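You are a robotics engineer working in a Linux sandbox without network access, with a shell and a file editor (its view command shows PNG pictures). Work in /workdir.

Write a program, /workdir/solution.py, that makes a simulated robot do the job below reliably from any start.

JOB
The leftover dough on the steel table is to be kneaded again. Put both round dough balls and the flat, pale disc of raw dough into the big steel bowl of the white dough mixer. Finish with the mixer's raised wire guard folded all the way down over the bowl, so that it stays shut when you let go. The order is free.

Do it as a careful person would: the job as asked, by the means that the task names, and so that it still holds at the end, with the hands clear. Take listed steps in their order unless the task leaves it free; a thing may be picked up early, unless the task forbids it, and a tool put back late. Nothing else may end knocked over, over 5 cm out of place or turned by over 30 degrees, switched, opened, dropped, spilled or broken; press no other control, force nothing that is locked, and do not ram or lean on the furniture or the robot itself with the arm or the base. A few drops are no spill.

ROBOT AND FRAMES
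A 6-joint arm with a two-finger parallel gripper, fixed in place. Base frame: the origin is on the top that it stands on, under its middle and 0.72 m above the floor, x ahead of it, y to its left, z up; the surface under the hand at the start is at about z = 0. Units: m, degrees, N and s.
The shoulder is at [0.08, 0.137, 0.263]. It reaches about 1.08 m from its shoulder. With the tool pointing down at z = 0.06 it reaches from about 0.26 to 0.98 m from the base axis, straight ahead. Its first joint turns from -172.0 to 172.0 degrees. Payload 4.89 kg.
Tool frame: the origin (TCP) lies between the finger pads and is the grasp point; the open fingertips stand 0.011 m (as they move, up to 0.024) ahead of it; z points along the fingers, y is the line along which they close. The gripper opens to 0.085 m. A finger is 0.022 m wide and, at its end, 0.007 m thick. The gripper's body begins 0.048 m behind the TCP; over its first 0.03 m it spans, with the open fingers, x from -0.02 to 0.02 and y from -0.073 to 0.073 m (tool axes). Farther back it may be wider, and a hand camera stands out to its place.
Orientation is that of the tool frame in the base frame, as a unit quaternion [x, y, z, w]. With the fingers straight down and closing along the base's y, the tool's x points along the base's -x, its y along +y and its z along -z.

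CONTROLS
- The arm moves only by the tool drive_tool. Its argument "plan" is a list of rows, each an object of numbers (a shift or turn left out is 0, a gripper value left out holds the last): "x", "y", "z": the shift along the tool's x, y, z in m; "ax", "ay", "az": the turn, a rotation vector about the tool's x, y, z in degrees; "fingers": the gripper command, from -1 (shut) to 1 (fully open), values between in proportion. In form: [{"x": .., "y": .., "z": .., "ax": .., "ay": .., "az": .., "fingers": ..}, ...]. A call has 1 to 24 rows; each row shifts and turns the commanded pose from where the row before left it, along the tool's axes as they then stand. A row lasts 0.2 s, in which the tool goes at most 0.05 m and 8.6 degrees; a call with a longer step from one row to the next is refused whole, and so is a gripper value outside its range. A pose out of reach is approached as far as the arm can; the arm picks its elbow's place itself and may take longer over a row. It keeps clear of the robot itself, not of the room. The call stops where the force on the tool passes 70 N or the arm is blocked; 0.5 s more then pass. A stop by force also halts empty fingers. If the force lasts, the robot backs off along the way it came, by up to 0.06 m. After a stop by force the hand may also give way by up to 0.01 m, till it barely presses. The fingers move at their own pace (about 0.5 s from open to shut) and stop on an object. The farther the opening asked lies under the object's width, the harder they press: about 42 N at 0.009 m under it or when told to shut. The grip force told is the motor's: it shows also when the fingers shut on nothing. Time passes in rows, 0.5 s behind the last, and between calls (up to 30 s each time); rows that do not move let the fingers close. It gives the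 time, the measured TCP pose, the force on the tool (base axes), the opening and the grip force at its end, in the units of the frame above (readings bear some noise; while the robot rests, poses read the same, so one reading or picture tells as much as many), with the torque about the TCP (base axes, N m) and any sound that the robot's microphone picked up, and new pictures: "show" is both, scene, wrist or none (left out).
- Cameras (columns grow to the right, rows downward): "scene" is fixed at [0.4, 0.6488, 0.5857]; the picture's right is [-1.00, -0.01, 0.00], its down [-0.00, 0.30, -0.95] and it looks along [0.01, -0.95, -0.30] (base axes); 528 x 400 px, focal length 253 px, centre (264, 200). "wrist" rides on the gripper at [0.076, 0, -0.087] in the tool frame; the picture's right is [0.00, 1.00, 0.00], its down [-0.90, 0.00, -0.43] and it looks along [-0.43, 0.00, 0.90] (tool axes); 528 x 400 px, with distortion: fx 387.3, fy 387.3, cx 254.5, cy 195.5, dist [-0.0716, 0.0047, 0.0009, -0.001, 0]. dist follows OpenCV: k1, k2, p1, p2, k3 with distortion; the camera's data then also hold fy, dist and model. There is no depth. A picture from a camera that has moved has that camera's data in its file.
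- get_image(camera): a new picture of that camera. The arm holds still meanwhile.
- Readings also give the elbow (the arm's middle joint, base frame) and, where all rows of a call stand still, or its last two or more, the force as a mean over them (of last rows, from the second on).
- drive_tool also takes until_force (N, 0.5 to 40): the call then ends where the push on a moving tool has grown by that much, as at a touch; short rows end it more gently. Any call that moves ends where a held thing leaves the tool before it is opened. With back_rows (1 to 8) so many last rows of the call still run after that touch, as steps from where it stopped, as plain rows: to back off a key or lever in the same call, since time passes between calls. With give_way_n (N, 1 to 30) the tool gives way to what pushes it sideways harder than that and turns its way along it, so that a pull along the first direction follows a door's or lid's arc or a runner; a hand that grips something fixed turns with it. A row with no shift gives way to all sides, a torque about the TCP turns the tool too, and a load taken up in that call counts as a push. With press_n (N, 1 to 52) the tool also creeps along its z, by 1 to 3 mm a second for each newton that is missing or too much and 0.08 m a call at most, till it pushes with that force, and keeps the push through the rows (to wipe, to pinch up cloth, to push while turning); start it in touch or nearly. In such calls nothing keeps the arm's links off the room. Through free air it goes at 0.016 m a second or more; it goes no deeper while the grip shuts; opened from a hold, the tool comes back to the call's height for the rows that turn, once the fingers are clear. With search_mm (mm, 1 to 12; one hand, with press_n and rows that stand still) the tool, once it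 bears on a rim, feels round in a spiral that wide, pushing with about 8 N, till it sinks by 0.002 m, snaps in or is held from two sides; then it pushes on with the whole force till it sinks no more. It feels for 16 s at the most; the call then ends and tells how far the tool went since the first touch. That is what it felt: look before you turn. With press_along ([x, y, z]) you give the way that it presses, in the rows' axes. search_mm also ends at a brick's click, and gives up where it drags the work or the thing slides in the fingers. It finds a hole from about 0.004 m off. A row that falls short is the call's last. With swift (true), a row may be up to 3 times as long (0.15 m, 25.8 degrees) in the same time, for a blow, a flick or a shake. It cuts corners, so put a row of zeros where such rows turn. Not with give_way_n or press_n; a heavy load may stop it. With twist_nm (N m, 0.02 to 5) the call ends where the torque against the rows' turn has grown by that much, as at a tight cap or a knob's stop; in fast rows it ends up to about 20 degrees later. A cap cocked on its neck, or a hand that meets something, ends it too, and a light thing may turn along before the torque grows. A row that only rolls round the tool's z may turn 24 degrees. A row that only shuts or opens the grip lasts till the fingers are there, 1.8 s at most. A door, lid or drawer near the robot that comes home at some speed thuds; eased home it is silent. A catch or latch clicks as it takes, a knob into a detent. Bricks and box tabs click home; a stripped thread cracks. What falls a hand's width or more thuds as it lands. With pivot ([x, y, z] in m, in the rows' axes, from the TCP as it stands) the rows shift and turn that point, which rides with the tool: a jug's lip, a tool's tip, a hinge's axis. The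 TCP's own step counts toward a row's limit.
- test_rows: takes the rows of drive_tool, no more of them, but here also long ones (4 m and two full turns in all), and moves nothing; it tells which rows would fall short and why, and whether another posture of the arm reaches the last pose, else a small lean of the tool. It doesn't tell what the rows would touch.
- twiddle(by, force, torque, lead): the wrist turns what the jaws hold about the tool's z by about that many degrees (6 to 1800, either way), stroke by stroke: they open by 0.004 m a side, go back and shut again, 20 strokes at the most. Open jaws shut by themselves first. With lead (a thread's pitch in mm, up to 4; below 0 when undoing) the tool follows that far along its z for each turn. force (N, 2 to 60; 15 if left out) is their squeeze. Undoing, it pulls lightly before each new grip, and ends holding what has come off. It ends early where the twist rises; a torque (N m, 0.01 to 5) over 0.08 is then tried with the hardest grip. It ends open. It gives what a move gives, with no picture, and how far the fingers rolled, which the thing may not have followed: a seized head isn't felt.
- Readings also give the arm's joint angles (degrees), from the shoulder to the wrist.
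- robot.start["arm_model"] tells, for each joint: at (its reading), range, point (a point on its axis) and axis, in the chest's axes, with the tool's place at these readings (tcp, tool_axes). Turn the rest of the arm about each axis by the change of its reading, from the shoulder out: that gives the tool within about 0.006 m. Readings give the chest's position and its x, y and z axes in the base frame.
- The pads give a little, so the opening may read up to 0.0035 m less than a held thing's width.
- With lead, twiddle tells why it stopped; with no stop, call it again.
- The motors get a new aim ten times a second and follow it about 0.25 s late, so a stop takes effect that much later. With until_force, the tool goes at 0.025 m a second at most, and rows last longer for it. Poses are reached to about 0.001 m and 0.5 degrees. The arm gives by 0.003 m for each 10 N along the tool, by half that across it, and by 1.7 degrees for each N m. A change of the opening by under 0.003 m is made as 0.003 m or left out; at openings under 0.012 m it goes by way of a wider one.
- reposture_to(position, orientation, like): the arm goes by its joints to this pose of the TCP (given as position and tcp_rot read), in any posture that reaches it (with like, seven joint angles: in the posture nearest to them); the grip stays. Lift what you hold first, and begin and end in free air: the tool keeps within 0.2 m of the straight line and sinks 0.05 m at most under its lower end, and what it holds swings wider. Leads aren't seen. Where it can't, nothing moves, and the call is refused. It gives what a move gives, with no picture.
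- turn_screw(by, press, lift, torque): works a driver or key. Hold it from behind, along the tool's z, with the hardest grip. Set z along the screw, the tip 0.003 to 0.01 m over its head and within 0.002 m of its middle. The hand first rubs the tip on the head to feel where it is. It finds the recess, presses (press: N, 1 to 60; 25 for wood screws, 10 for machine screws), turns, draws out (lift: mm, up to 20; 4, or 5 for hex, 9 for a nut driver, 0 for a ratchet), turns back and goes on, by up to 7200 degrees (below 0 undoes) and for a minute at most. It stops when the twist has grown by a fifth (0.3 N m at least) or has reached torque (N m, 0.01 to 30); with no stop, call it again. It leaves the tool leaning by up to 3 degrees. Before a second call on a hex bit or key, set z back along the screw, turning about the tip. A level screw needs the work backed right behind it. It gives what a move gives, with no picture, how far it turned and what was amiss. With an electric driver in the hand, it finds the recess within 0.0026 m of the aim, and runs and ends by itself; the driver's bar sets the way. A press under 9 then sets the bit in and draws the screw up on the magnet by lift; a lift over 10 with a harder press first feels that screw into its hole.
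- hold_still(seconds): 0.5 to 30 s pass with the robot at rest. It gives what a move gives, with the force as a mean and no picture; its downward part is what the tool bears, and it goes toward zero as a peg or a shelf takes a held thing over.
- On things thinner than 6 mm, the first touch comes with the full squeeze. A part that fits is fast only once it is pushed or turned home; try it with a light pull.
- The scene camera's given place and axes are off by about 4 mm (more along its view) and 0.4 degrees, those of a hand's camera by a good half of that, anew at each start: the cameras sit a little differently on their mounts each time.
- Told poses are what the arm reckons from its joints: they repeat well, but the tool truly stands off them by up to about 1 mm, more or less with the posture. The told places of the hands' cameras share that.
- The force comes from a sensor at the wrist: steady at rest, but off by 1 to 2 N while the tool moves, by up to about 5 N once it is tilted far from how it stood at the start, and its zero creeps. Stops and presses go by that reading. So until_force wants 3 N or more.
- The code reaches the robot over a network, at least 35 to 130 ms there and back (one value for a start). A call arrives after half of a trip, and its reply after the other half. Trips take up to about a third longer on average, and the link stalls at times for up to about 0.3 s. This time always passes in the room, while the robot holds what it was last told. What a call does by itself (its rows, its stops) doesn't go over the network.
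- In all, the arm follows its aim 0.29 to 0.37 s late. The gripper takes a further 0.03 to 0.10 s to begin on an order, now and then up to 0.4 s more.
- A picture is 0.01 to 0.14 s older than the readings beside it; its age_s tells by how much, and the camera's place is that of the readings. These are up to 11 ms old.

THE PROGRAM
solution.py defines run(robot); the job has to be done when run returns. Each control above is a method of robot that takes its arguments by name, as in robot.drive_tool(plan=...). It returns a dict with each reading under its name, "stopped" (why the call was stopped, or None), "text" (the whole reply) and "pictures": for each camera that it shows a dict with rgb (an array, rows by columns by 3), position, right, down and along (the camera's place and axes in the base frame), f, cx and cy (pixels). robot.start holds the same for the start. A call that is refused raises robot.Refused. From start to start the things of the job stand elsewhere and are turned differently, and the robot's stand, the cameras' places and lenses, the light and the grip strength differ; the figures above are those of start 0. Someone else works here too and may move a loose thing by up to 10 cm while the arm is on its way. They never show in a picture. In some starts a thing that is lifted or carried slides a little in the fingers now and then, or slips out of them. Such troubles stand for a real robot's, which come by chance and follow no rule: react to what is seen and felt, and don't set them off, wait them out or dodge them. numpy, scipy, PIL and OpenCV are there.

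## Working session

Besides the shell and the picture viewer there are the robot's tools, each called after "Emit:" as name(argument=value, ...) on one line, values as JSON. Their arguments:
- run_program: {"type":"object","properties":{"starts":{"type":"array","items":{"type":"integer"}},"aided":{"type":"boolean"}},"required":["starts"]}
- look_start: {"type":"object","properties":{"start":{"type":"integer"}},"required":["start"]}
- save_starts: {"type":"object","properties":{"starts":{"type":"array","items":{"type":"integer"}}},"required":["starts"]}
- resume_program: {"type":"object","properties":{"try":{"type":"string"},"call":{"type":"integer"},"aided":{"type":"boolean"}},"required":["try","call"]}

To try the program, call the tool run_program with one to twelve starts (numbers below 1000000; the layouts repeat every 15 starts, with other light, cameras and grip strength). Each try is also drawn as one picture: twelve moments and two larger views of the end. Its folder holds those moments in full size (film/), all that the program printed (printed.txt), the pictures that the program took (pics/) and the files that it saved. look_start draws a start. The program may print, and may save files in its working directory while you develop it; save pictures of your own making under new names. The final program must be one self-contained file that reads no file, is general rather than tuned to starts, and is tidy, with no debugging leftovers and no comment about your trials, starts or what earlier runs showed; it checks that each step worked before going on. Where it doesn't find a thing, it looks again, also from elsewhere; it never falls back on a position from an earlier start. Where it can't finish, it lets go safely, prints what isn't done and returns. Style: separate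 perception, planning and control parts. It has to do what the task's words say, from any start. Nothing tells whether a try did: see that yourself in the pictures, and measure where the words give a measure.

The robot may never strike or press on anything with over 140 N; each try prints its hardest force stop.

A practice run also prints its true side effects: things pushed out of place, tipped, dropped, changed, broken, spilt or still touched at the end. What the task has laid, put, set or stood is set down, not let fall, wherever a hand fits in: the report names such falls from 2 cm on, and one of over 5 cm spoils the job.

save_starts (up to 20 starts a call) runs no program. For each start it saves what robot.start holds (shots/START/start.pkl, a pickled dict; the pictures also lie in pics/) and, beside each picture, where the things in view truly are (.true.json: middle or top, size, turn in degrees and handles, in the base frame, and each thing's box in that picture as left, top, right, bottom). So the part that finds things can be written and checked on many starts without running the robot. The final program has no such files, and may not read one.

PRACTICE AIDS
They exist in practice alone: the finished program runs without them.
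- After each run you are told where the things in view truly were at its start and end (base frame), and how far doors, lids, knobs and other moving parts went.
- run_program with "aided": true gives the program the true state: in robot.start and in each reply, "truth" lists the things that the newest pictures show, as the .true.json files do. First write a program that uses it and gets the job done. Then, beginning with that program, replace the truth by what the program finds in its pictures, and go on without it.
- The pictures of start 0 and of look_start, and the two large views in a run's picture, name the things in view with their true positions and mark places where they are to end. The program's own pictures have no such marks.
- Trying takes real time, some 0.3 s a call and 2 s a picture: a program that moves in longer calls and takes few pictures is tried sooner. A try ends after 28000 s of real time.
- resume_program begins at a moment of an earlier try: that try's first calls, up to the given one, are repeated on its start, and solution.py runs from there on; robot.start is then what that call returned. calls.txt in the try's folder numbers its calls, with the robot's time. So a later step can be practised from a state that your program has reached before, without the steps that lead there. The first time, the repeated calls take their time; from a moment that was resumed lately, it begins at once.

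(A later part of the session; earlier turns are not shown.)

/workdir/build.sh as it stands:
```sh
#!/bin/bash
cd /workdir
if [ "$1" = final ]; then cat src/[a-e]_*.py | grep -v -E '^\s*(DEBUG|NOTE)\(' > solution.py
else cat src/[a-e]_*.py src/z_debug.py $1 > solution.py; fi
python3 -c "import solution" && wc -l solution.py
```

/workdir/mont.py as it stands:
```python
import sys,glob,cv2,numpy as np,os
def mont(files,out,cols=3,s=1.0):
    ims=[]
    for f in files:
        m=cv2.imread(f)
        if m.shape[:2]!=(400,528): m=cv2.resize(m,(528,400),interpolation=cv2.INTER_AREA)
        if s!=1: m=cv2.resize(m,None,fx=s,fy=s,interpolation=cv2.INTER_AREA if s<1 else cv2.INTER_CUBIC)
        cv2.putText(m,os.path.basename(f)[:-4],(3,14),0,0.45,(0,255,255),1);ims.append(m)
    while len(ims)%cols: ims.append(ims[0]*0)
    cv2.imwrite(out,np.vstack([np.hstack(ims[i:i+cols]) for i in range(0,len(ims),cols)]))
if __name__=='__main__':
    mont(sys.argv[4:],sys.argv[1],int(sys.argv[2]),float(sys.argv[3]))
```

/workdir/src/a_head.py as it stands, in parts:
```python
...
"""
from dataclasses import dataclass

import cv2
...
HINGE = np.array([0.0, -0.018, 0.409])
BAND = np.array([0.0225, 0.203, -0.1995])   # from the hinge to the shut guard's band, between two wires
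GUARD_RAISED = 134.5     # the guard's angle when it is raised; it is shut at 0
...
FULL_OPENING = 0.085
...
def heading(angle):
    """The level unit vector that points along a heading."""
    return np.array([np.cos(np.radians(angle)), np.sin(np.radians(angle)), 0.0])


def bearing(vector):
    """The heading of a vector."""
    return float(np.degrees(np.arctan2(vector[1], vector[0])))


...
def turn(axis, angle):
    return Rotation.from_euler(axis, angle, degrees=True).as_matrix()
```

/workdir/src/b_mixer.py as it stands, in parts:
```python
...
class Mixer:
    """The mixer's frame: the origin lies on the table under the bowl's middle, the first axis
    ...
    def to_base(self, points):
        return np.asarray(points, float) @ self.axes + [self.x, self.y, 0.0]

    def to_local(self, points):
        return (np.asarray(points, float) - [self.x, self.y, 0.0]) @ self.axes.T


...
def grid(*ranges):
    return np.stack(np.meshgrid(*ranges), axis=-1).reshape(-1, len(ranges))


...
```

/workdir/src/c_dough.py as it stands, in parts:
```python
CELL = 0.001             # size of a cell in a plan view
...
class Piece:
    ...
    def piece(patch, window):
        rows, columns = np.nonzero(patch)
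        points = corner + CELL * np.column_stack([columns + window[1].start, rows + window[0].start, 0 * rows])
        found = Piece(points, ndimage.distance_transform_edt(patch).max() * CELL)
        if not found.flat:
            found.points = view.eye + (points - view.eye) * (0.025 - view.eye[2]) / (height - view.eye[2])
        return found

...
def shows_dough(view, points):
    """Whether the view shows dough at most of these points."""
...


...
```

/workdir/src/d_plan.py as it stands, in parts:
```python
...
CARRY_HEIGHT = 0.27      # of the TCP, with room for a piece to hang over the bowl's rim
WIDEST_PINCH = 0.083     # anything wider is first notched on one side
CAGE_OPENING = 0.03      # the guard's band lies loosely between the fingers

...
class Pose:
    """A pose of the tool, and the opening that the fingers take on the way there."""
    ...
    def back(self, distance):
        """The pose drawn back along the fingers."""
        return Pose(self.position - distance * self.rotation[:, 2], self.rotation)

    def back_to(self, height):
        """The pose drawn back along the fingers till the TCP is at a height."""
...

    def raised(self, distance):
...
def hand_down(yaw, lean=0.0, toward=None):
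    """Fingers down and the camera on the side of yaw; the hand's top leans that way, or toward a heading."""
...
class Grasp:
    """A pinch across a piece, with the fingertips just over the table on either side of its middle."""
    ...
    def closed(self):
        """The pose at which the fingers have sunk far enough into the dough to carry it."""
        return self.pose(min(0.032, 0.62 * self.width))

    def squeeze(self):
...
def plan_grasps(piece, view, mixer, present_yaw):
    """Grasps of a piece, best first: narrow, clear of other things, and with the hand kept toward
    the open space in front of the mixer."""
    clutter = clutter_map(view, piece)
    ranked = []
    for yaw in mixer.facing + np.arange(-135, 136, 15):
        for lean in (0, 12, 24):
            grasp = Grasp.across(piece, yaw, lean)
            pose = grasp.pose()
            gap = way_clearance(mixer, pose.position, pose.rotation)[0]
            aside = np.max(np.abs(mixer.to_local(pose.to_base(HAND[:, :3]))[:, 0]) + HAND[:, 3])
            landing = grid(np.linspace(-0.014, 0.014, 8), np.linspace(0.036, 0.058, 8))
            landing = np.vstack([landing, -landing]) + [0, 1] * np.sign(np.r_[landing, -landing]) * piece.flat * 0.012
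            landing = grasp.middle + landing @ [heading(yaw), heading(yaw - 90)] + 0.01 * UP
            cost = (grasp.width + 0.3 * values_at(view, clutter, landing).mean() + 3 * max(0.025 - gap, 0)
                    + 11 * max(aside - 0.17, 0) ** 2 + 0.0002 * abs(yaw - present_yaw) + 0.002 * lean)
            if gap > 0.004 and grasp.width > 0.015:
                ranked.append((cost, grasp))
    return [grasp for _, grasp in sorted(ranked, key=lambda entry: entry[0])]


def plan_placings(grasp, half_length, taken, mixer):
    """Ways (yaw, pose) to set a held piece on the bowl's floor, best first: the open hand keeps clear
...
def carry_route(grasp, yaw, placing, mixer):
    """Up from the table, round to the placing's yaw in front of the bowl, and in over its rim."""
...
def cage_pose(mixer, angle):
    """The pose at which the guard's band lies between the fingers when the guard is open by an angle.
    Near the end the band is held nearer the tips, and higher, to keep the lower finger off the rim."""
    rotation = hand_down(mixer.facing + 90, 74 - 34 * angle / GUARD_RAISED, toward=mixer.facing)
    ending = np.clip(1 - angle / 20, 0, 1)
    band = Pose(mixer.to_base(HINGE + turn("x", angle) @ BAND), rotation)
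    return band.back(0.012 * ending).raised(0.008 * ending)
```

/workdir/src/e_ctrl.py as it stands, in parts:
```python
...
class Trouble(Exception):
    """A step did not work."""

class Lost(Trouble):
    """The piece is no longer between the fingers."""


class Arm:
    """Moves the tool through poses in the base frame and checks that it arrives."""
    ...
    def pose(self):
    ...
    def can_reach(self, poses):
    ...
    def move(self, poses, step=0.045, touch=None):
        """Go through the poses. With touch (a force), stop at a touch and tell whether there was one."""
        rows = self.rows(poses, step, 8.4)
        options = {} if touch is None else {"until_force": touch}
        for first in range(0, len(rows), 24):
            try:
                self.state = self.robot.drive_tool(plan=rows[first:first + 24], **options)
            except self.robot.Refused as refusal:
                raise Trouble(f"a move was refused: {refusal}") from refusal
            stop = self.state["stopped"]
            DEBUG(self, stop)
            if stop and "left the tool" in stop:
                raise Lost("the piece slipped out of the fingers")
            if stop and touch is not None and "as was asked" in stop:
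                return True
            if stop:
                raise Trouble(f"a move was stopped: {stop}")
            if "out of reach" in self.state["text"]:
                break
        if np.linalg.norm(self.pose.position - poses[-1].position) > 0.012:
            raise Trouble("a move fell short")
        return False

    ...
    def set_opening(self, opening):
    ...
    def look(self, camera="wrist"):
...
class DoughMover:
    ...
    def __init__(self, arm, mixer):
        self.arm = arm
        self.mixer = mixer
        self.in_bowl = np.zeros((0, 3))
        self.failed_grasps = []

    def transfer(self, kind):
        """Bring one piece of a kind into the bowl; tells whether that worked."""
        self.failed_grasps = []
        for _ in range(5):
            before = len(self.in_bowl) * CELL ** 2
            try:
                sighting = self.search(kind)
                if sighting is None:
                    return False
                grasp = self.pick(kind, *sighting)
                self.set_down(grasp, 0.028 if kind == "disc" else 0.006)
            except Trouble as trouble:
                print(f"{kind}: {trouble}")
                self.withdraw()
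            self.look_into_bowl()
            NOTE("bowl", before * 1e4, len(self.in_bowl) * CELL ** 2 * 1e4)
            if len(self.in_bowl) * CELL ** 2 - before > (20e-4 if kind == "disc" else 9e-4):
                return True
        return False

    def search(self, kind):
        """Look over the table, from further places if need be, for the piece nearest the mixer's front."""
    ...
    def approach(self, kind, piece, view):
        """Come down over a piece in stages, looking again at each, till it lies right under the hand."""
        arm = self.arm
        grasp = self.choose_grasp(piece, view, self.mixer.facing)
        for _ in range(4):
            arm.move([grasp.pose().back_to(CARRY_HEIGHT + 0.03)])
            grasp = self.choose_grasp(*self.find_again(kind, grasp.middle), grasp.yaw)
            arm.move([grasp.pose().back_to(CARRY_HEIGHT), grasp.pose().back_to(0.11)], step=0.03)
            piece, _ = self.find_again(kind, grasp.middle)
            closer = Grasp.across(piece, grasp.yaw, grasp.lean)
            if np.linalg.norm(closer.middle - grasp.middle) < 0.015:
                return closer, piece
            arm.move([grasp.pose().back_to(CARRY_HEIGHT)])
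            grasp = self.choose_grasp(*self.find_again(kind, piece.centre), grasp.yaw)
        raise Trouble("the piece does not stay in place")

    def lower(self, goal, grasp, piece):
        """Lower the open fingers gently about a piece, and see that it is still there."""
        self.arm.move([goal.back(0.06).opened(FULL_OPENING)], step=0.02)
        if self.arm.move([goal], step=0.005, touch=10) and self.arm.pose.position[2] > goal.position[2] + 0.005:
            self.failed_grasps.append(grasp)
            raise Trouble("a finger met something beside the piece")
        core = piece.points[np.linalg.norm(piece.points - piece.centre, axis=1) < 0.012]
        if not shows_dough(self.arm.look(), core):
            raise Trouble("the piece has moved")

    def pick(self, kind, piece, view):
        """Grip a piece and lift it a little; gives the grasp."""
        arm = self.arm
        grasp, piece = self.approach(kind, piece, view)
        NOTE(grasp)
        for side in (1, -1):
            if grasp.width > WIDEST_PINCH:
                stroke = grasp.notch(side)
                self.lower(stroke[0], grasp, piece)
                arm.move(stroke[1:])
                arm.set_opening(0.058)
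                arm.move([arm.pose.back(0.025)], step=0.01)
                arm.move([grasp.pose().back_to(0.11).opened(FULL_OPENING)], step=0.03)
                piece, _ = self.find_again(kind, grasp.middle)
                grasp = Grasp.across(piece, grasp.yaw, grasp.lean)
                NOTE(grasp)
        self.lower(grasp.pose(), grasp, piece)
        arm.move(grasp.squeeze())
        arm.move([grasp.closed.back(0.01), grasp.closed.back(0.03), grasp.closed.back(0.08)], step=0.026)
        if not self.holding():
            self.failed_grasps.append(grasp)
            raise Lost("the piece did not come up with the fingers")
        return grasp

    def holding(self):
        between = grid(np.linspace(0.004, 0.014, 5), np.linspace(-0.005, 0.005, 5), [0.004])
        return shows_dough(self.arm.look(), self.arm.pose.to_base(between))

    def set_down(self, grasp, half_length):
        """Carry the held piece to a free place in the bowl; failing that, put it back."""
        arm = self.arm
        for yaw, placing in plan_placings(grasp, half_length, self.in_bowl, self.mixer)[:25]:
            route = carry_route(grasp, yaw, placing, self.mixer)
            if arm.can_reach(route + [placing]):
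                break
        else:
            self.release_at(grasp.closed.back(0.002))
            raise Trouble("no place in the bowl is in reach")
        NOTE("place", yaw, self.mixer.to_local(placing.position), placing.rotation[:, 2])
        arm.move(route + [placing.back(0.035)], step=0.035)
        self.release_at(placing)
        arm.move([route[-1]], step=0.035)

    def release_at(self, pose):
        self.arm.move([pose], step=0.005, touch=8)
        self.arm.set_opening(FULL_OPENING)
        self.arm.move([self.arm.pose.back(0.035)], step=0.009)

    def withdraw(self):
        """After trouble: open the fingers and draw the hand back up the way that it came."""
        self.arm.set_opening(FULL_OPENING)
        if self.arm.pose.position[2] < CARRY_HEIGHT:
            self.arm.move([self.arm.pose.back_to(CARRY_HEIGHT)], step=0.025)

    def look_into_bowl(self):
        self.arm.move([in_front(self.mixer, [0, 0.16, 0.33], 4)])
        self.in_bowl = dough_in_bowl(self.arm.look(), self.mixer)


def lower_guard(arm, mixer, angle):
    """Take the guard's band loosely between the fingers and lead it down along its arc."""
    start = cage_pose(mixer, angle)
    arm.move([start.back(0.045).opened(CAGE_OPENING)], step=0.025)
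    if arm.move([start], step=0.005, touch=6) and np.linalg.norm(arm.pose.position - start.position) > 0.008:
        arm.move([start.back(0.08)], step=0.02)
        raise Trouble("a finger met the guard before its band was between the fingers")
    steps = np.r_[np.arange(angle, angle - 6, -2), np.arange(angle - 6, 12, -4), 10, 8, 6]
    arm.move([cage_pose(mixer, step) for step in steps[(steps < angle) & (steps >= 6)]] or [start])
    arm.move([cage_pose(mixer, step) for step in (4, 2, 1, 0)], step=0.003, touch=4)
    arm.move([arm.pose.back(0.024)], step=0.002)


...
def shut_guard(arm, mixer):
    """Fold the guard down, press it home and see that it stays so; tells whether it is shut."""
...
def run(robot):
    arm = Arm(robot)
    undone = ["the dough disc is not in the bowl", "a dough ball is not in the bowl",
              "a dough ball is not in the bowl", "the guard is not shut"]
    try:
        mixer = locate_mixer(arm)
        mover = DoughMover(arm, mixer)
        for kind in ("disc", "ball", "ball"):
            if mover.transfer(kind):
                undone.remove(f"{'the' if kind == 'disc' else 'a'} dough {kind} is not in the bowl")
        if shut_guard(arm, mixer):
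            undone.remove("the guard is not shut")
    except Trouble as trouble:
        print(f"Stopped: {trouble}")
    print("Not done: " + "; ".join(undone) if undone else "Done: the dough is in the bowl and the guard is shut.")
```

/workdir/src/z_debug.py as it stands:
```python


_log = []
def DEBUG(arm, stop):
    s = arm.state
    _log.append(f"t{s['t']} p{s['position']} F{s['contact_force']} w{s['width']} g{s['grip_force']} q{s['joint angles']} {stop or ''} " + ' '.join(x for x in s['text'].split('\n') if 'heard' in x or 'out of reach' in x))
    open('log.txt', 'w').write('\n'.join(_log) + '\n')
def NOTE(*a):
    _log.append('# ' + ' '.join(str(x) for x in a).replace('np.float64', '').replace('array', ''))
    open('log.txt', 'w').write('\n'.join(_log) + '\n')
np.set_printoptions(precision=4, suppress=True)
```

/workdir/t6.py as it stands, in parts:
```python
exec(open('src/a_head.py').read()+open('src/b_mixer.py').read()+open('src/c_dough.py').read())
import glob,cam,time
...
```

View /workdir/v/a.png

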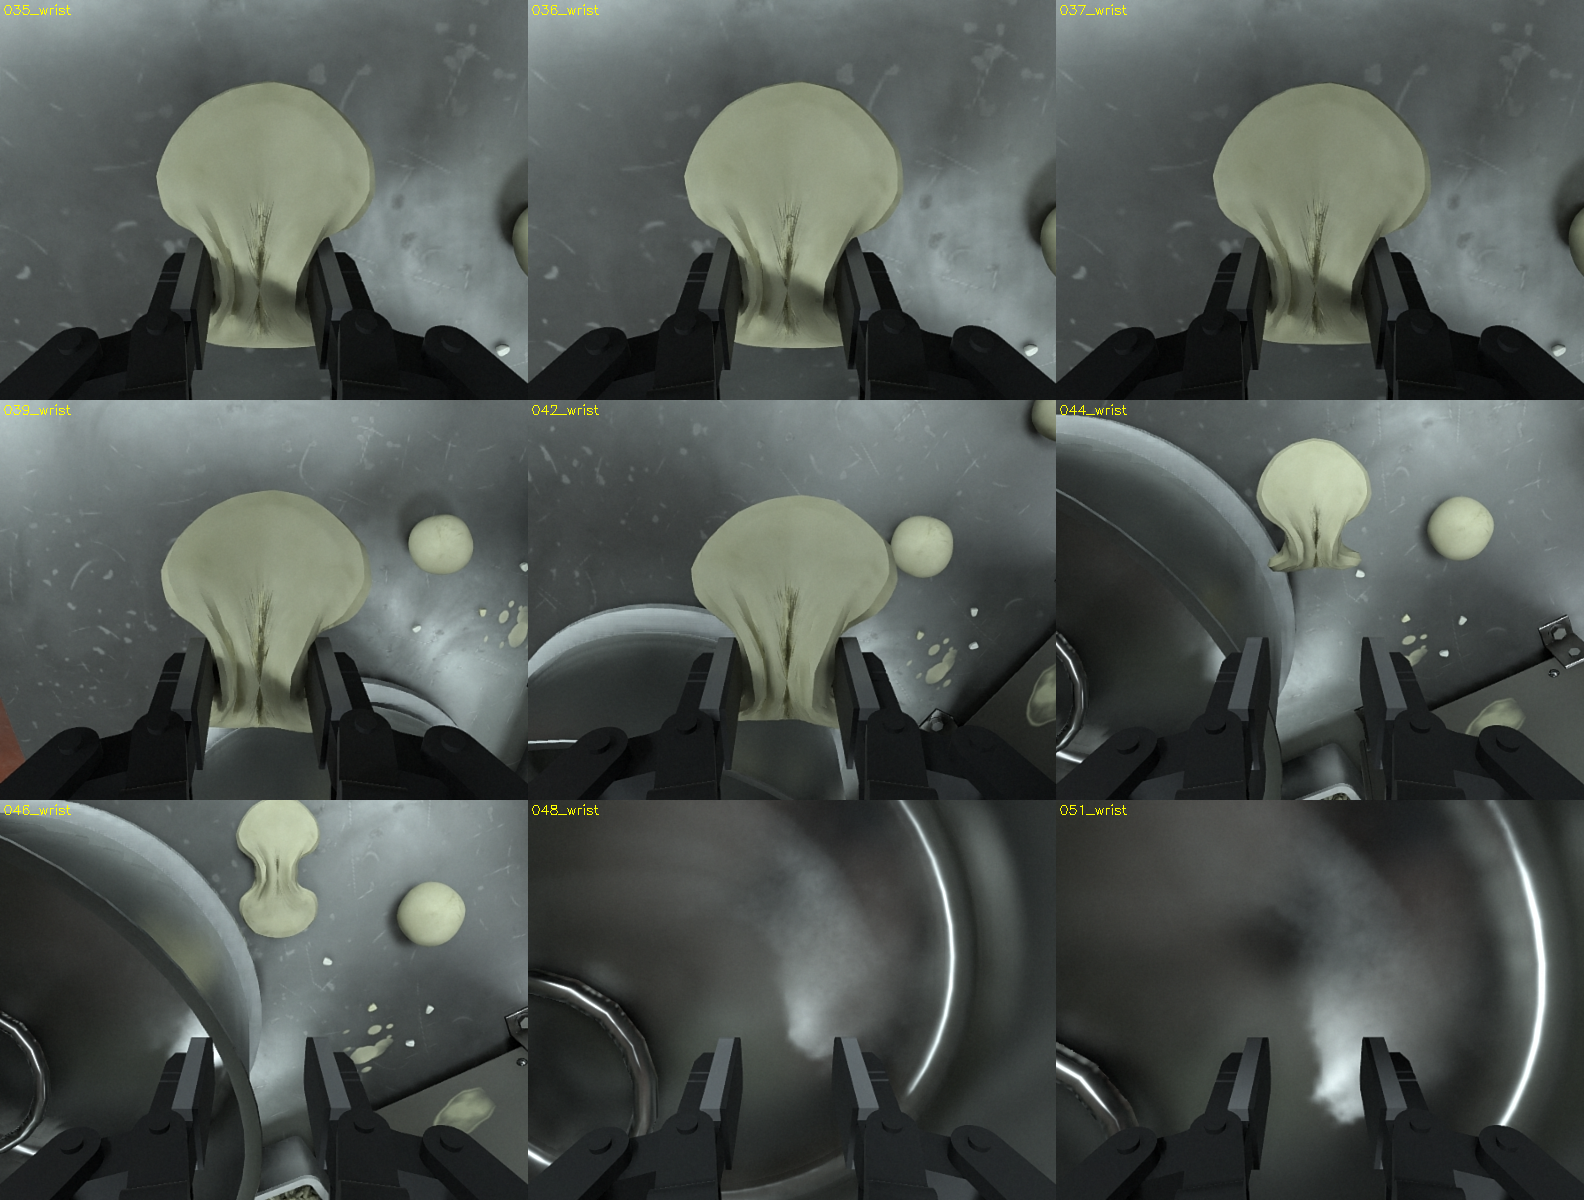

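```bash
cd /workdir && cat > x2.py <<'EOF'

def run(robot):
    arm = Arm(robot)
    p = arm.pose
    name = 'arepa' if DISC else 'ball'
    grasp = Grasp(np.array([p.position[0], p.position[1], 0.0015 if DISC else 0.004]), 0.074, bearing(p.rotation[:, 0]), 0)
    def rep(tag):
        r = robot.get_image(camera='wrist')
        t = [t for t in r.get("truth", []) if name in t['name'] and np.hypot(*(np.array(t['centre'])-p.position)[:2]) < 0.05]
        s = arm.state
        print(tag, s['t'], s['position'][2], s['width'], s['grip_force'], s['stopped'], [(round(s['position'][2]-x['centre'][2], 3), round(s['position'][2]-x.get('top_z', 0), 3)) for x in t])
    count = int(np.ceil((FULL_OPENING - FINAL) / 0.005))
    arm.move([grasp.pose(o) for o in np.linspace(FULL_OPENING, FINAL, count + 1)[1:]])
    rep('squeezed')
    c = grasp.pose(FINAL)
    try:
        arm.move([c.back(0.01), c.back(0.03), c.back(0.05)], step=0.026)
        rep('lifted')
        for i in range(6):
            arm.move([c.back(0.15), c.back(0.05), c.back(0.15), c.back(0.05)], step=0.035)
            rep('hold')
    except Trouble as t:
        print(t); rep('lost')
DISC = True
FINAL = 0.022
EOF
./build.sh x2.py
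```

```text
904 solution.py
```

Emit:
resume_program(try="016_start102", call=26, aided=true)

```text
start 102: the program ran to its end; ended at 57 s after 16 calls; force stops 0; side effects: arepa is still touched; picture: runs/019_start102/film.png
truly, at the start (base frame, m): masa ball middle [0.326, -0.402, 0.022]; masa ball middle [0.359, -0.242, 0.02]; raw arepa middle [0.17, -0.369, 0.007]; mixer guard middle [0.237, -0.752, 0.518], turned to 134.5 degrees (shut 0.0, open 134.0)
truly, at the end (base frame, m): masa ball middle [0.326, -0.402, 0.022]; masa ball middle [0.359, -0.242, 0.02]; raw arepa middle [0.157, -0.369, 0.042]; mixer guard middle [0.237, -0.752, 0.518], turned to 134.5 degrees (shut 0.0, open 134.0); flour scoop middle [0.36, -0.096, 0.021], turned 7.0 degrees; mixer bowl middle [0.24, -0.759, 0.083], turned to 0.0 degrees (shut 0.0, open 360.0); head lock lever middle [0.496, -0.526, 0.227], turned to 0.0 degrees (shut 0.0, open 90.0); silicone spatula middle [0.5, -0.111, 0.007], turned -90.0 degrees
truly, parts that move: mixer guard turns from 0 (shut) to 134 (open) degrees: 134.5 at the start, 134.5 to 134.5 on the way, 134.5 at the end; head lock lever turns from 0 (shut) to 90 (open) degrees: 0 at the start, 0 to 0 on the way, 0 at the end; mixer bowl turns from 0 (shut) to 360 (open) degrees: 0 at the start, 0 to 0 on the way, 0 at the end
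squeezed 34.8 0.026 0.0236 7.0 None [(0.018, 0.001)]
lifted 36.9 0.0757 0.0232 3.1 None [(0.023, -0.0)]
hold 40.1 0.0759 0.0228 2.5 None [(0.027, -0.0)]
hold 43.4 0.0755 0.0228 2.0 None [(0.028, 0.001)]
hold 46.6 0.0762 0.0228 2.4 None [(0.03, 0.001)]
hold 50.0 0.0756 0.0224 2.0 None [(0.032, 0.002)]
hold 53.3 0.0768 0.0224 1.4 None [(0.033, 0.002)]
hold 56.5 0.0749 0.0224 1.8 None [(0.033, 0.002)]
```

```bash
cd /workdir && sed -i 's/^DISC = True/DISC = False/; s/^FINAL = .*/FINAL = 0.022/' x2.py && ./build.sh x2.py
```

```text
904 solution.py
```

Emit:
resume_program(try="016_start106", call=72, aided=true)

```text
start 106: the program ran to its end; ended at 119 s after 16 calls; force stops 0; side effects: masa ball is still touched; picture: runs/020_start106/film.png
truly, at the start (base frame, m): masa ball middle [0.326, -0.402, 0.022]; masa ball middle [0.359, -0.242, 0.02]; raw arepa middle [0.17, -0.369, 0.007]; mixer guard middle [0.237, -0.752, 0.518], turned to 134.5 degrees (shut 0.0, open 134.0)
truly, at the end (base frame, m): masa ball middle [0.36, -0.242, 0.071]; mixer guard middle [0.237, -0.752, 0.518], turned to 134.5 degrees (shut 0.0, open 134.0); flour scoop middle [0.493, -0.065, 0.021], turned 7.0 degrees; silicone spatula middle [0.633, -0.08, 0.007], turned -90.0 degrees; head lock lever middle [0.496, -0.526, 0.227], turned to 0.0 degrees (shut 0.0, open 90.0); kitchen scale middle [0.433, 0.1, 0.009], turned -90.0 degrees
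truly, parts that move: mixer guard turns from 0 (shut) to 134 (open) degrees: 134.5 at the start, 134.5 to 134.5 on the way, 134.5 at the end; head lock lever turns from 0 (shut) to 90 (open) degrees: 0 at the start, 0 to 0 on the way, 0 at the end; mixer bowl turns from 0 (shut) to 360 (open) degrees: 0 at the start, 0 to 0 on the way, 0 at the end; dough spiral turns from 0 (shut) to 360 (open) degrees: 0 at the start, 0 to 0 on the way, 0 at the end
squeezed 98.2 0.0285 0.0236 5.2 None [(0.006, -0.023)]
lifted 99.5 0.0785 0.0231 3.6 None [(0.007, -0.023)]
hold 102.7 0.0782 0.0231 3.0 None [(0.007, -0.023)]
hold 105.9 0.0785 0.0228 3.3 None [(0.008, -0.023)]
hold 109.1 0.0788 0.0228 2.9 None [(0.007, -0.023)]
hold 112.3 0.0788 0.0228 2.7 None [(0.007, -0.023)]
hold 115.5 0.0782 0.0228 2.3 None [(0.007, -0.023)]
hold 118.7 0.0785 0.0228 2.8 None [(0.008, -0.023)]
```

```bash
cd /workdir && cat > x3.py <<'EOF'

def run(robot):
    arm = Arm(robot)
    p = arm.pose
    name = 'ball'
    def rep(tag):
        r = robot.get_image(camera='wrist')
        t = [t for t in r.get("truth", []) if name in t['name'] and np.hypot(*(np.array(t['centre'])-p.position)[:2]) < 0.05]
        s = arm.state
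        print(tag, s['t'], s['position'][2], s['width'], s['grip_force'], s['stopped'], [(round(s['position'][2]-x['centre'][2], 3), round(s['position'][2]-x.get('top_z', 0), 3)) for x in t])
    rep('squeezed')
    for h in (0.01, 0.02, 0.04, 0.06, 0.08, 0.12):
        try:
            arm.move([p.back(h)], step=0.026)
        except Trouble as t:
            print(t)
        rep('lifted')
EOF
./build.sh x3.py
```

```text
896 solution.py
```

Emit:
resume_program(try="016_start106", call=73, aided=true)

```text
start 106: the program ran to its end; ended at 104 s after 13 calls; force stops 0; side effects: masa ball is still touched; picture: runs/021_start106/film.png
truly, at the start (base frame, m): masa ball middle [0.326, -0.402, 0.022]; masa ball middle [0.359, -0.242, 0.02]; raw arepa middle [0.17, -0.369, 0.007]; mixer guard middle [0.237, -0.752, 0.518], turned to 134.5 degrees (shut 0.0, open 134.0)
truly, at the end (base frame, m): masa ball middle [0.36, -0.241, 0.13]; mixer guard middle [0.237, -0.752, 0.518], turned to 134.5 degrees (shut 0.0, open 134.0); flour scoop middle [0.493, -0.065, 0.021], turned 7.0 degrees; head lock lever middle [0.496, -0.526, 0.227], turned to 0.0 degrees (shut 0.0, open 90.0); silicone spatula middle [0.633, -0.08, 0.007], turned -90.0 degrees; kitchen scale middle [0.433, 0.1, 0.009], turned -90.0 degrees; feed tray middle [0.631, -0.447, 0.383], turned -90.0 degrees
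truly, parts that move: mixer guard turns from 0 (shut) to 134 (open) degrees: 134.5 at the start, 134.5 to 134.5 on the way, 134.5 at the end; head lock lever turns from 0 (shut) to 90 (open) degrees: 0 at the start, 0 to 0 on the way, 0 at the end
squeezed 97.0 0.0277 0.0328 2.8 None [(0.006, -0.02)]
the piece slipped out of the fingers
lifted 98.8 0.0377 0.0328 2.1 stopped in row 1: the held thing left the tool; the commanded pose is now the measured one [(0.016, -0.01)]
lifted 99.8 0.0473 0.0328 1.4 None [(0.017, -0.01)]
lifted 101.0 0.0679 0.0328 1.0 None [(0.018, -0.009)]
lifted 102.0 0.088 0.0325 0.6 None [(0.018, -0.009)]
lifted 103.0 0.1076 0.0325 1.3 None [(0.018, -0.009)]
lifted 104.2 0.1481 0.0325 1.3 None [(0.018, -0.009)]
```

```bash
cd /workdir && grep -n -E " (124.0|129.5|132.4) s" runs/016_start105/calls.txt; grep -n "mixer Mixer" runs/016_start105/log.txt
cat > x4.py <<'EOF'

def run(robot):
    arm = Arm(robot)
    mixer = Mixer(0.2409535588862253, -0.7571580087529672, 88.9596311441754)
    def rep(tag):
        r = robot.get_image(camera='wrist')
        t = [t for t in r.get("truth", []) if 'guard' in t['name']]
        s = arm.state
        print(tag, s['t'], mixer.to_local(s['position']), s['width'], s['grip_force'], s['contact_force'], s['stopped'], [x for x in s['text'].split('\n') if 'heard' in x], t if tag == 'a' else [[v for k, v in x.items() if k not in ('name', 'corners', 'box')] for x in t])
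    rep('a')
    arm.move([cage_pose(mixer, a) for a in np.arange(44, 19, -4)]); rep(20)
    for a in (16, 12, 10, 8, 6, 4, 3, 2, 1):
        arm.move([cage_pose(mixer, a)]); rep(a)
EOF
./build.sh x4.py
```

```text
92:92 124.0 s drive_tool
93:93 129.5 s drive_tool
94:94 132.4 s drive_tool
2:# mixer Mixer(x=(0.2373419355773757), y=(-0.7595079897592438), facing=(91.44909393018699)) 0.3788480219589469
4:# mixer Mixer(x=(0.23996135569798738), y=(-0.7567934047637774), facing=(89.51752307491877)) 0.36686637919928977
74:# mixer Mixer(x=(0.2409535588862253), y=(-0.7571580087529672), facing=(88.9596311441754)) 0.2892906248109054 134.5
892 solution.py
```

Emit:
resume_program(try="016_start105", call=93, aided=true)

```text
start 105: the program ran to its end; ended at 140 s after 21 calls; force stops 0; side effects: mixer guard is still touched; mixer bowl is still touched; picture: runs/022_start105/film.png
truly, at the start (base frame, m): masa ball middle [0.326, -0.402, 0.022]; masa ball middle [0.359, -0.242, 0.02]; raw arepa middle [0.17, -0.369, 0.007]; mixer guard middle [0.237, -0.752, 0.518], turned to 134.5 degrees (shut 0.0, open 134.0)
truly, at the end (base frame, m): masa ball middle [0.333, -0.733, 0.057]; mixer guard middle [0.237, -0.716, 0.316], turned to 0.3 degrees (shut 0.0, open 134.0); head lock lever middle [0.496, -0.526, 0.227], turned to 0.0 degrees (shut 0.0, open 90.0); mixer bowl middle [0.24, -0.759, 0.083], turned to 0.0 degrees (shut 0.0, open 360.0); dough spiral middle [0.243, -0.849, 0.188], turned to 0.0 degrees (shut 0.0, open 360.0); feed tray middle [0.631, -0.447, 0.383], turned -90.0 degrees; grinder pusher middle [0.631, -0.546, 0.481], turned -90.0 degrees
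truly, parts that move: mixer guard turns from 0 (shut) to 134 (open) degrees: 134.5 at the start, 0.3 to 134.5 on the way, 0.3 at the end; head lock lever turns from 0 (shut) to 90 (open) degrees: 0 at the start, 0 to 0 on the way, 0 at the end; mixer bowl turns from 0 (shut) to 360 (open) degrees: 0 at the start, 0 to 0 on the way, 0 at the end; kitchen scale tare button slides from 0 (shut) to 2 (open) mm: -0 at the start, -0 to -0 on the way, -0 at the end; dough spiral turns from 0 (shut) to 360 (open) degrees: 0 at the start, 0 to 0 on the way, 0 at the end; mixer bowl turns from 0 (shut) to 360 (open) degrees: 0 at the start, 0 to 0 on the way, 0 at the end
a 129.5 [0.0233 0.2677 0.4089] 0.0308 1.5 [3.3, 0.9, -5.8] None [] [{'name': 'mixer guard', 'centre': [0.237, -0.669, 0.381], 'handles': [[0.24, -0.493, 0.399]], 'moves': 'turns', 'axis': [1.0, 0.0, 0.0], 'pivot': [0.24, -0.777, 0.409], 'now': 42.7, 'shut_open': [0.0, 134.0]}]
20 131.6 [0.022  0.2405 0.2903] 0.0308 1.1 [3.2, 0.8, -5.9] None [] [[[0.237, -0.692, 0.337], [[0.24, -0.525, 0.278]], 'turns', [1.0, 0.0, 0.0], [0.24, -0.777, 0.409], 17.2, [0.0, 134.0]]]
16 132.5 [0.0228 0.2351 0.276 ] 0.0308 1.8 [1.7, 1.6, -5.5] None [] [[[0.237, -0.696, 0.332], [[0.24, -0.534, 0.263]], 'turns', [1.0, 0.0, 0.0], [0.24, -0.777, 0.409], 13.7, [0.0, 134.0]]]
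12 133.5 [0.0223 0.2263 0.2611] 0.0308 1.6 [2.4, 0.9, -5.5] None [] [[[0.237, -0.701, 0.327], [[0.24, -0.544, 0.248]], 'turns', [1.0, 0.0, 0.0], [0.24, -0.777, 0.409], 10.1, [0.0, 134.0]]]
10 134.4 [0.0224 0.222  0.2532] 0.0304 1.1 [1.9, 0.6, -5.4] None [] [[[0.237, -0.704, 0.324], [[0.24, -0.55, 0.239]], 'turns', [1.0, 0.0, 0.0], [0.24, -0.777, 0.409], 8.0, [0.0, 134.0]]]
8 135.3 [0.0228 0.2179 0.2468] 0.0308 1.4 [1.2, 2.2, -6.3] None [] [[[0.237, -0.707, 0.322], [[0.24, -0.555, 0.233]], 'turns', [1.0, 0.0, 0.0], [0.24, -0.777, 0.409], 6.3, [0.0, 134.0]]]
6 136.2 [0.0225 0.2125 0.2401] 0.0308 1.2 [2.5, 2.3, -6.0] None [] [[[0.237, -0.71, 0.32], [[0.24, -0.56, 0.226]], 'turns', [1.0, 0.0, 0.0], [0.24, -0.777, 0.409], 4.5, [0.0, 134.0]]]
4 137.2 [0.0224 0.2074 0.2331] 0.0308 1.1 [3.2, 1.2, -5.2] None [] [[[0.237, -0.713, 0.318], [[0.24, -0.566, 0.219]], 'turns', [1.0, 0.0, 0.0], [0.24, -0.777, 0.409], 2.6, [0.0, 134.0]]]
3 138.1 [0.0224 0.2055 0.2305] 0.0308 1.5 [3.5, 1.4, -5.4] None [] [[[0.237, -0.713, 0.317], [[0.24, -0.569, 0.217]], 'turns', [1.0, 0.0, 0.0], [0.24, -0.777, 0.409], 2.0, [0.0, 134.0]]]
2 139.0 [0.0227 0.2023 0.2272] 0.0308 0.5 [2.7, 0.6, -5.0] None [] [[[0.237, -0.715, 0.316], [[0.24, -0.572, 0.213]], 'turns', [1.0, 0.0, 0.0], [0.24, -0.777, 0.409], 1.1, [0.0, 134.0]]]
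1 139.9 [0.0226 0.1994 0.2242] 0.0304 0.3 [2.2, 3.8, -2.4] None [] [[[0.237, -0.716, 0.316], [[0.24, -0.574, 0.211]], 'turns', [1.0, 0.0, 0.0], [0.24, -0.777, 0.409], 0.3, [0.0, 134.0]]]
```

```bash
cd /workdir && python3 mont.py v/a.png 3 1 $(ls runs/022_start105/pics/*.png | sed -n '1p;2p;4p;6p;7p;8p;9p;10p;11p')
```

```text
(no output)
```

View /workdir/v/a.png

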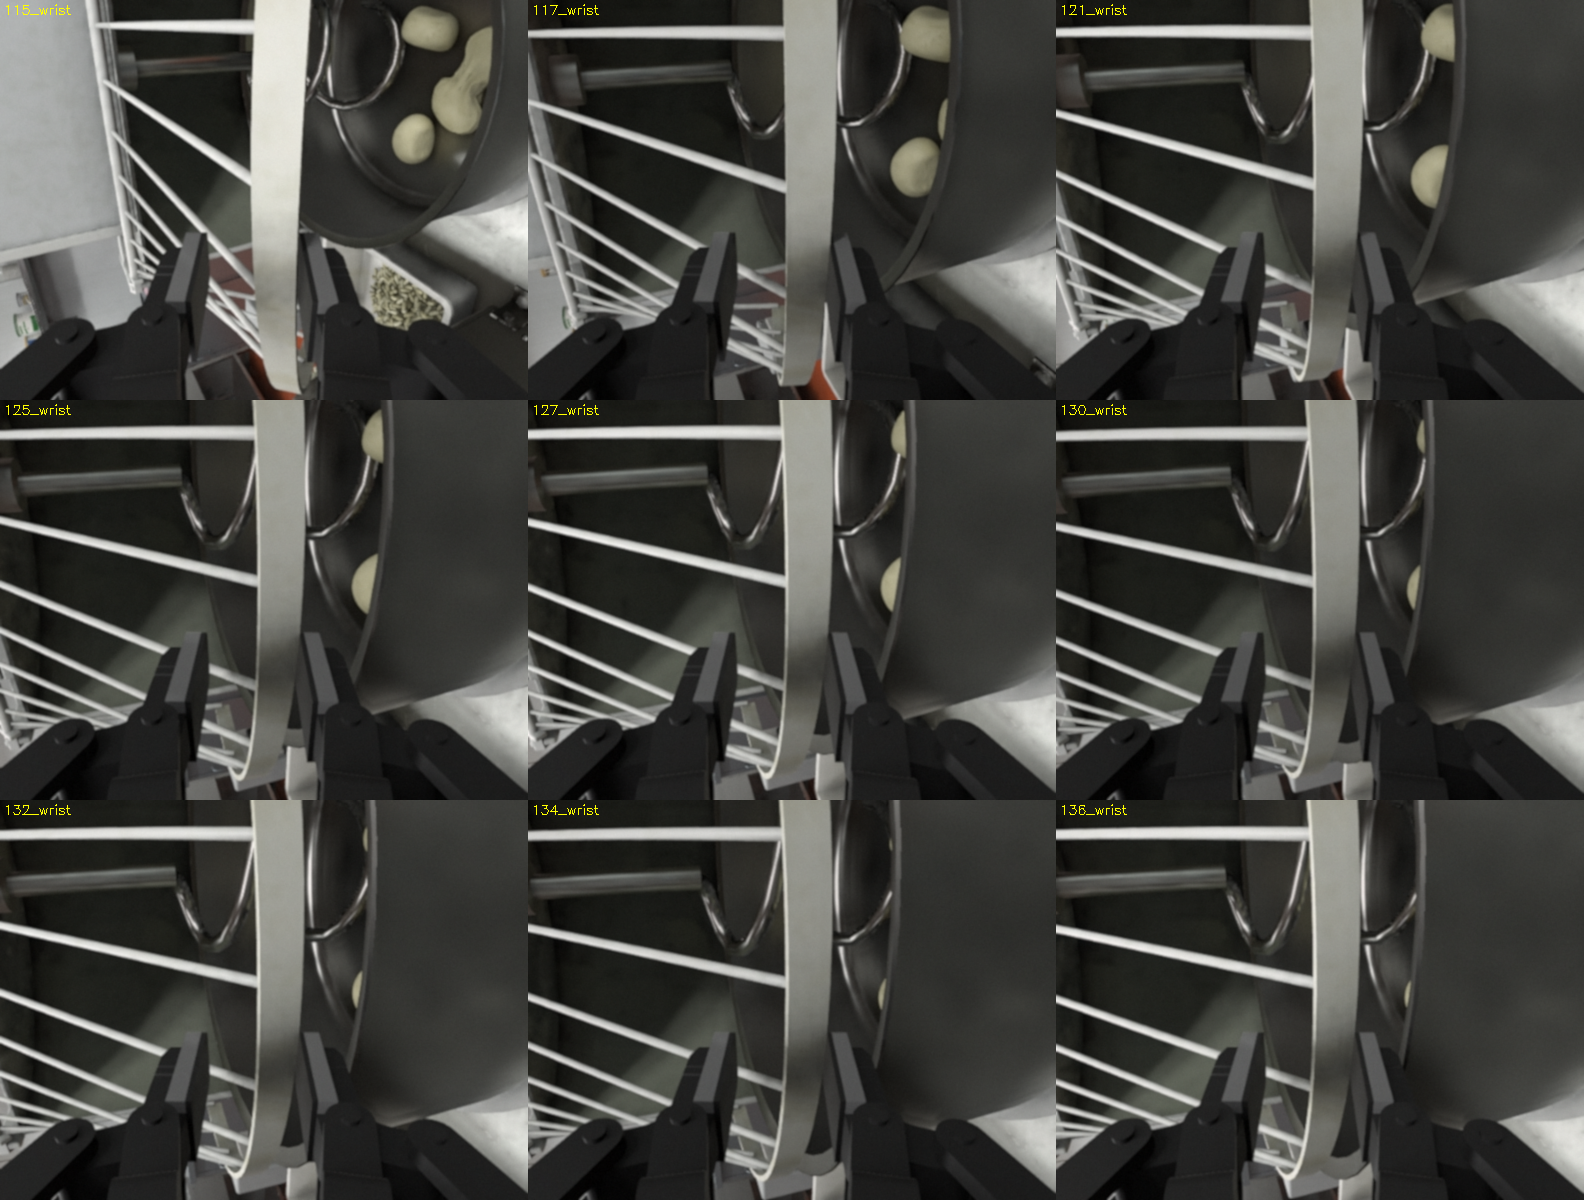

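```bash
cd /workdir && cat > x4.py <<'EOF'

def cage_pose(mixer, angle):
    rotation = hand_down(mixer.facing + 90, 74 - 34 * angle / GUARD_RAISED, toward=mixer.facing)
    ending = np.clip(1 - angle / 20, 0, 1)
    band = Pose(mixer.to_base(HINGE + turn("x", angle) @ BAND), rotation)
    return band.back(BACK * ending).raised(0.008 * ending)

def run(robot):
    arm = Arm(robot)
    mixer = Mixer(0.2409535588862253, -0.7571580087529672 + DY, 88.9596311441754)
    def rep(tag):
        r = robot.get_image(camera='wrist')
        t = [t for t in r.get("truth", []) if 'guard' in t['name']]
        s = arm.state
        print(tag, s['t'], mixer.to_local(s['position']), s['width'], s['grip_force'], s['contact_force'], (s['stopped'] or '')[:20], [x for x in s['text'].split('\n') if 'heard' in x], [x['now'] for x in t])
    arm.move([cage_pose(mixer, a) for a in list(np.arange(40.5, 12, -4)) + [10, 8, 6]]); rep(6)
    arm.move([cage_pose(mixer, step) for step in (4, 2, 1, 0)], step=0.003, touch=6); rep('touch')
    p = arm.pose
    for d in (0.004, 0.008, 0.012, 0.016, 0.024):
        arm.move([Pose(p.position + d * heading(mixer.facing), p.rotation)], step=0.002); rep(d)
BACK = 0.005
DY = 0.0
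EOF
./build.sh x4.py
```

```text
901 solution.py
```

Emit:
resume_program(try="016_start105", call=93, aided=true)

```text
start 105: the program ran to its end; ended at 141 s after 14 calls; force stops 0; side effects: none; picture: runs/023_start105/film.png
truly, at the start (base frame, m): masa ball middle [0.326, -0.402, 0.022]; masa ball middle [0.359, -0.242, 0.02]; raw arepa middle [0.17, -0.369, 0.007]; mixer guard middle [0.237, -0.752, 0.518], turned to 134.5 degrees (shut 0.0, open 134.0)
truly, at the end (base frame, m): mixer guard middle [0.237, -0.717, 0.315], turned to -0.0 degrees (shut 0.0, open 134.0); head lock lever middle [0.496, -0.526, 0.227], turned to 0.0 degrees (shut 0.0, open 90.0); mixer bowl middle [0.24, -0.759, 0.083], turned to -0.0 degrees (shut 0.0, open 360.0); dough spiral middle [0.243, -0.849, 0.188], turned to 0.0 degrees (shut 0.0, open 360.0); feed tray middle [0.631, -0.447, 0.383], turned -90.0 degrees; grinder pusher middle [0.631, -0.546, 0.481], turned -90.0 degrees
truly, parts that move: mixer guard turns from 0 (shut) to 134 (open) degrees: 134.5 at the start, -0 to 134.5 on the way, -0 at the end; head lock lever turns from 0 (shut) to 90 (open) degrees: 0 at the start, 0 to 0 on the way, 0 at the end; dough spiral turns from 0 (shut) to 360 (open) degrees: 0 at the start, 0 to 0 on the way, 0 at the end; mixer bowl turns from 0 (shut) to 360 (open) degrees: 0 at the start, 0 to 0 on the way, -0 at the end
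6 132.3 [0.022  0.2078 0.238 ] 0.0308 1.5 [3.8, 1.4, -5.9]  [] [4.4]
touch 134.7 [0.0222 0.196  0.2246] 0.0304 0.7 [2.1, 1.8, -3.9] stopped in row 9: th [] [0.8]
0.004 135.8 [0.0225 0.199  0.2251] 0.0304 1.3 [2.2, 0.4, -5.0]  [] [0.7]
0.008 137.1 [0.0223 0.2042 0.2253] 0.0304 0.2 [1.7, 0.5, -3.3]  [] [-0.0]
0.012 138.2 [0.0217 0.2081 0.2247] 0.0304 0.0 [2.2, 0.5, -3.2]  [] [-0.0]
0.016 139.3 [0.0227 0.2119 0.2243] 0.0304 0.0 [2.1, 0.4, -3.0]  [] [-0.0]
0.024 141.1 [0.0218 0.22   0.2244] 0.0304 0.1 [2.1, 0.3, -2.8]  [] [-0.0]
```

```bash
cd /workdir && cp -r src src_v1 && python3 - <<'EOF'
import re
def sub(path, old, new):
    s = open(path).read()
    assert s.count(old) == 1, (path, old, s.count(old))
    open(path, 'w').write(s.replace(old, new))

d = 'src/d_plan.py'
sub(d, '''CAGE_OPENING = 0.03 ''', '''PINCH_OPENING = 0.022    # dough gives way, so the fingers must sink in this far to carry it for long
LEAST_OPENING = 0.013    # on their way to a much narrower opening, the jaws would first open
CAGE_OPENING = 0.03 ''')
sub(d, '''        """The pose at which the fingers have sunk far enough into the dough to carry it."""
        return self.pose(min(0.032, 0.62 * self.width))''', '''        """The pose at the end of the squeeze."""
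        return self.pose(np.clip(0.5 * self.width, LEAST_OPENING, PINCH_OPENING))''')
sub(d, '''if gap > 0.004 and grasp.width > 0.015:''', '''if gap > 0.004 and grasp.width > LEAST_OPENING + 0.008:''')
sub(d, '''def cage_pose(mixer, angle):''', '''def rest_of(route, position):
    """The poses of a route that lie ahead of a position on it."""
    points = np.array([pose.position for pose in route])
    distances = np.linalg.norm(points - position, axis=1)
    detours = distances[:-1] + distances[1:] - np.linalg.norm(np.diff(points, axis=0), axis=1)
    return route[detours.argmin() + 1:]


def cage_pose(mixer, angle):''')
sub(d, 'band.back(0.012 * ending)', 'band.back(0.004 * ending)')

e = 'src/e_ctrl.py'
sub(e, '''class Lost(Trouble):
    """The piece is no longer between the fingers."""''', '''class Slip(Trouble):
    """What was held has slid in the fingers, or out of them."""''')
sub(e, 'raise Lost("the piece slipped out of the fingers")', 'raise Slip("the piece slipped out of the fingers")')
sub(e, '''        arm.move([grasp.closed.back(0.01), grasp.closed.back(0.03), grasp.closed.back(0.08)], step=0.026)
        if not self.holding():
            self.failed_grasps.append(grasp)
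            raise Lost("the piece did not come up with the fingers")
        return grasp

    def holding(self):
        between = grid(np.linspace(0.004, 0.014, 5), np.linspace(-0.005, 0.005, 5), [0.004])
        return shows_dough(self.arm.look(), self.arm.pose.to_base(between))
''', '''        self.carry([grasp.closed.back(0.01), grasp.closed.back(0.03), grasp.closed.back(0.06)], step=0.026)
        return grasp

    def holding(self):
        return self.arm.state["grip_force"] > 0.8

    def carry(self, poses, step):
        """Move with a piece. Where it slides or the grip has gone slack, grip it tighter and go on."""
        arm = self.arm
        for _ in range(3):
            route = [arm.pose] + poses
            try:
                arm.move(poses, step)
                if self.holding():
                    return
            except Slip:
                pass
            poses = rest_of(route, arm.pose.position)
            arm.set_opening(max(arm.state["width"] - 0.004, LEAST_OPENING))
            if not self.holding():
                raise Slip("the piece slipped out of the fingers")
        raise Trouble("the piece keeps sliding in the fingers")
''')
sub(e, '''        arm = self.arm
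        for yaw, placing in plan_placings(grasp, half_length, self.in_bowl, self.mixer)[:25]:
            route = carry_route(grasp, yaw, placing, self.mixer)
            if arm.can_reach(route + [placing]):
                break
        else:
            self.release_at(grasp.closed.back(0.002))
            raise Trouble("no place in the bowl is in reach")
        NOTE("place", yaw, self.mixer.to_local(placing.position), placing.rotation[:, 2])
        arm.move(route + [placing.back(0.035)], step=0.035)
        self.release_at(placing)
        arm.move([route[-1]], step=0.035)

    def release_at(self, pose):
        self.arm.move([pose], step=0.005, touch=8)
        self.arm.set_opening(FULL_OPENING)
        self.arm.move([self.arm.pose.back(0.035)], step=0.009)

    def withdraw(self):
        """After trouble: open the fingers and draw the hand back up the way that it came."""
        self.arm.set_opening(FULL_OPENING)
        if self.arm.pose.position[2] < CARRY_HEIGHT:
            self.arm.move([self.arm.pose.back_to(CARRY_HEIGHT)], step=0.025)
''', '''        for yaw, placing in plan_placings(grasp, half_length, self.in_bowl, self.mixer)[:25]:
            route = carry_route(grasp, yaw, placing, self.mixer)
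            if self.arm.can_reach(route + [placing]):
                NOTE("place", yaw, self.mixer.to_local(placing.position), placing.rotation[:, 2])
                return self.put(route, placing)
        raise Trouble("no place in the bowl is in reach")

    def put(self, route, placing):
        """Carry the held piece along a route, lower it till it bears, and leave it there."""
        arm = self.arm
        self.carry(route + [placing.back(0.03)], step=0.035)
        with suppress(Slip):
            arm.move([placing], step=0.005, touch=8)
        arm.set_opening(FULL_OPENING)
        arm.move([arm.pose.back(0.035)], step=0.009)
        arm.move([placing.back_to(CARRY_HEIGHT)], step=0.035)

    def withdraw(self):
        """After trouble: put a piece that is still held back where it lay, and raise the open hand."""
        arm = self.arm
        if self.origin is not None and self.holding():
            away = np.linalg.norm((arm.pose.position - self.origin.position)[:2]) > 0.04
            with suppress(Slip):
                self.put([arm.pose.back_to(CARRY_HEIGHT), self.origin.back_to(CARRY_HEIGHT)] * away, self.origin)
        arm.set_opening(FULL_OPENING)
        if arm.pose.position[2] < CARRY_HEIGHT:
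            arm.move([arm.pose.back_to(CARRY_HEIGHT)], step=0.025)
''')
sub(e, '''"""Carry the held piece to a free place in the bowl; failing that, put it back."""''', '''"""Bring the held piece to a free place on the bowl's floor."""''')
sub(e, '''        arm.move(grasp.squeeze())
''', '''        arm.move(grasp.squeeze())
        self.origin = grasp.closed.back(0.002)
''')
sub(e, '''        self.failed_grasps = []

    def transfer''', '''        self.failed_grasps = []
        self.origin = None       # the pose at which the held piece was taken

    def transfer''')
sub(e, '''            before = len(self.in_bowl) * CELL ** 2
''', '''            before, self.origin = len(self.in_bowl) * CELL ** 2, None
''')
sub(e, '''    steps = np.r_[np.arange(angle, angle - 6, -2), np.arange(angle - 6, 12, -4), 10, 8, 6]
    arm.move([cage_pose(mixer, step) for step in steps[(steps < angle) & (steps >= 6)]] or [start])
    arm.move([cage_pose(mixer, step) for step in (4, 2, 1, 0)], step=0.003, touch=4)
    arm.move([arm.pose.back(0.024)], step=0.002)
''', '''    steps = np.r_[np.arange(angle, angle - 6, -2), np.arange(angle - 6, 17, -4), np.arange(16, 5, -2)]
    arm.move([cage_pose(mixer, step) for step in steps[(steps < angle) & (steps >= 6)]] or [start])
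    arm.move([cage_pose(mixer, step) for step in (4, 2, 1, 0)], step=0.003, touch=6)
    arm.move([Pose(arm.pose.position + 0.028 * heading(mixer.facing), arm.pose.rotation)], step=0.002)
''')
sub(e, '''    undone = ["the dough disc is not in the bowl", "a dough ball is not in the bowl",
              "a dough ball is not in the bowl", "the guard is not shut"]
''', '''    undone = ["disc", "ball", "ball", "guard"]
''')
sub(e, '''                undone.remove(f"{'the' if kind == 'disc' else 'a'} dough {kind} is not in the bowl")
        if shut_guard(arm, mixer):
            undone.remove("the guard is not shut")
''', '''                undone.remove(kind)
        if shut_guard(arm, mixer):
            undone.remove("guard")
''')
sub(e, '''    print("Not done: " + "; ".join(undone) if undone else "Done: the dough is in the bowl and the guard is shut.")
''', '''    for step in undone:
        print("Not done:", "the guard is not shut" if step == "guard" else f"a dough {step} is not in the bowl")
    if not undone:
        print("Done: the dough is in the bowl and the guard is shut.")
''')
sub('src/a_head.py', 'from dataclasses import dataclass\n', 'from contextlib import suppress\nfrom dataclasses import dataclass\n')
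EOF
grep -n "Lost" src/*; ./build.sh
cat > summ.py <<'EOF'
import sys, glob, re
for d in sorted(glob.glob(f'runs/{sys.argv[1]}_*')):
    L = open(d + '/log.txt').read().split('\n')
    out = []
    for i, l in enumerate(L):
        if l.startswith('# place'):
            g = lambda x: re.search(r' g([\d.]+)', x).group(1) if re.search(r' g([\d.]+)', x) else '?'
            out.append('g' + '/'.join(g(x) for x in (L[i-2], L[i-1], L[i+1], L[i+2])))
        if l.startswith('# bowl'): out.append('b%.0f' % float(l.split()[-1]))
        if l.startswith('# press'): out.append('p%.4f' % float(l.split()[-1]))
        if l.startswith('# guard'): out.append('G%.1f/%.2f' % tuple(map(float, l.split()[-2:])))
        if 'left the tool' in l: out.append('SLIP@' + l.split()[0])
        if 'heard' in l: out.append('HEARD@' + l.split()[0] + l.split('heard')[1])
    print(d.split('_')[-1], ' '.join(out), '|', open(d + '/printed.txt').read().strip().replace('\n', '; ').replace('Done: the dough is in the bowl and the guard is shut.', 'OK'))
EOF
```

```text
911 solution.py
```

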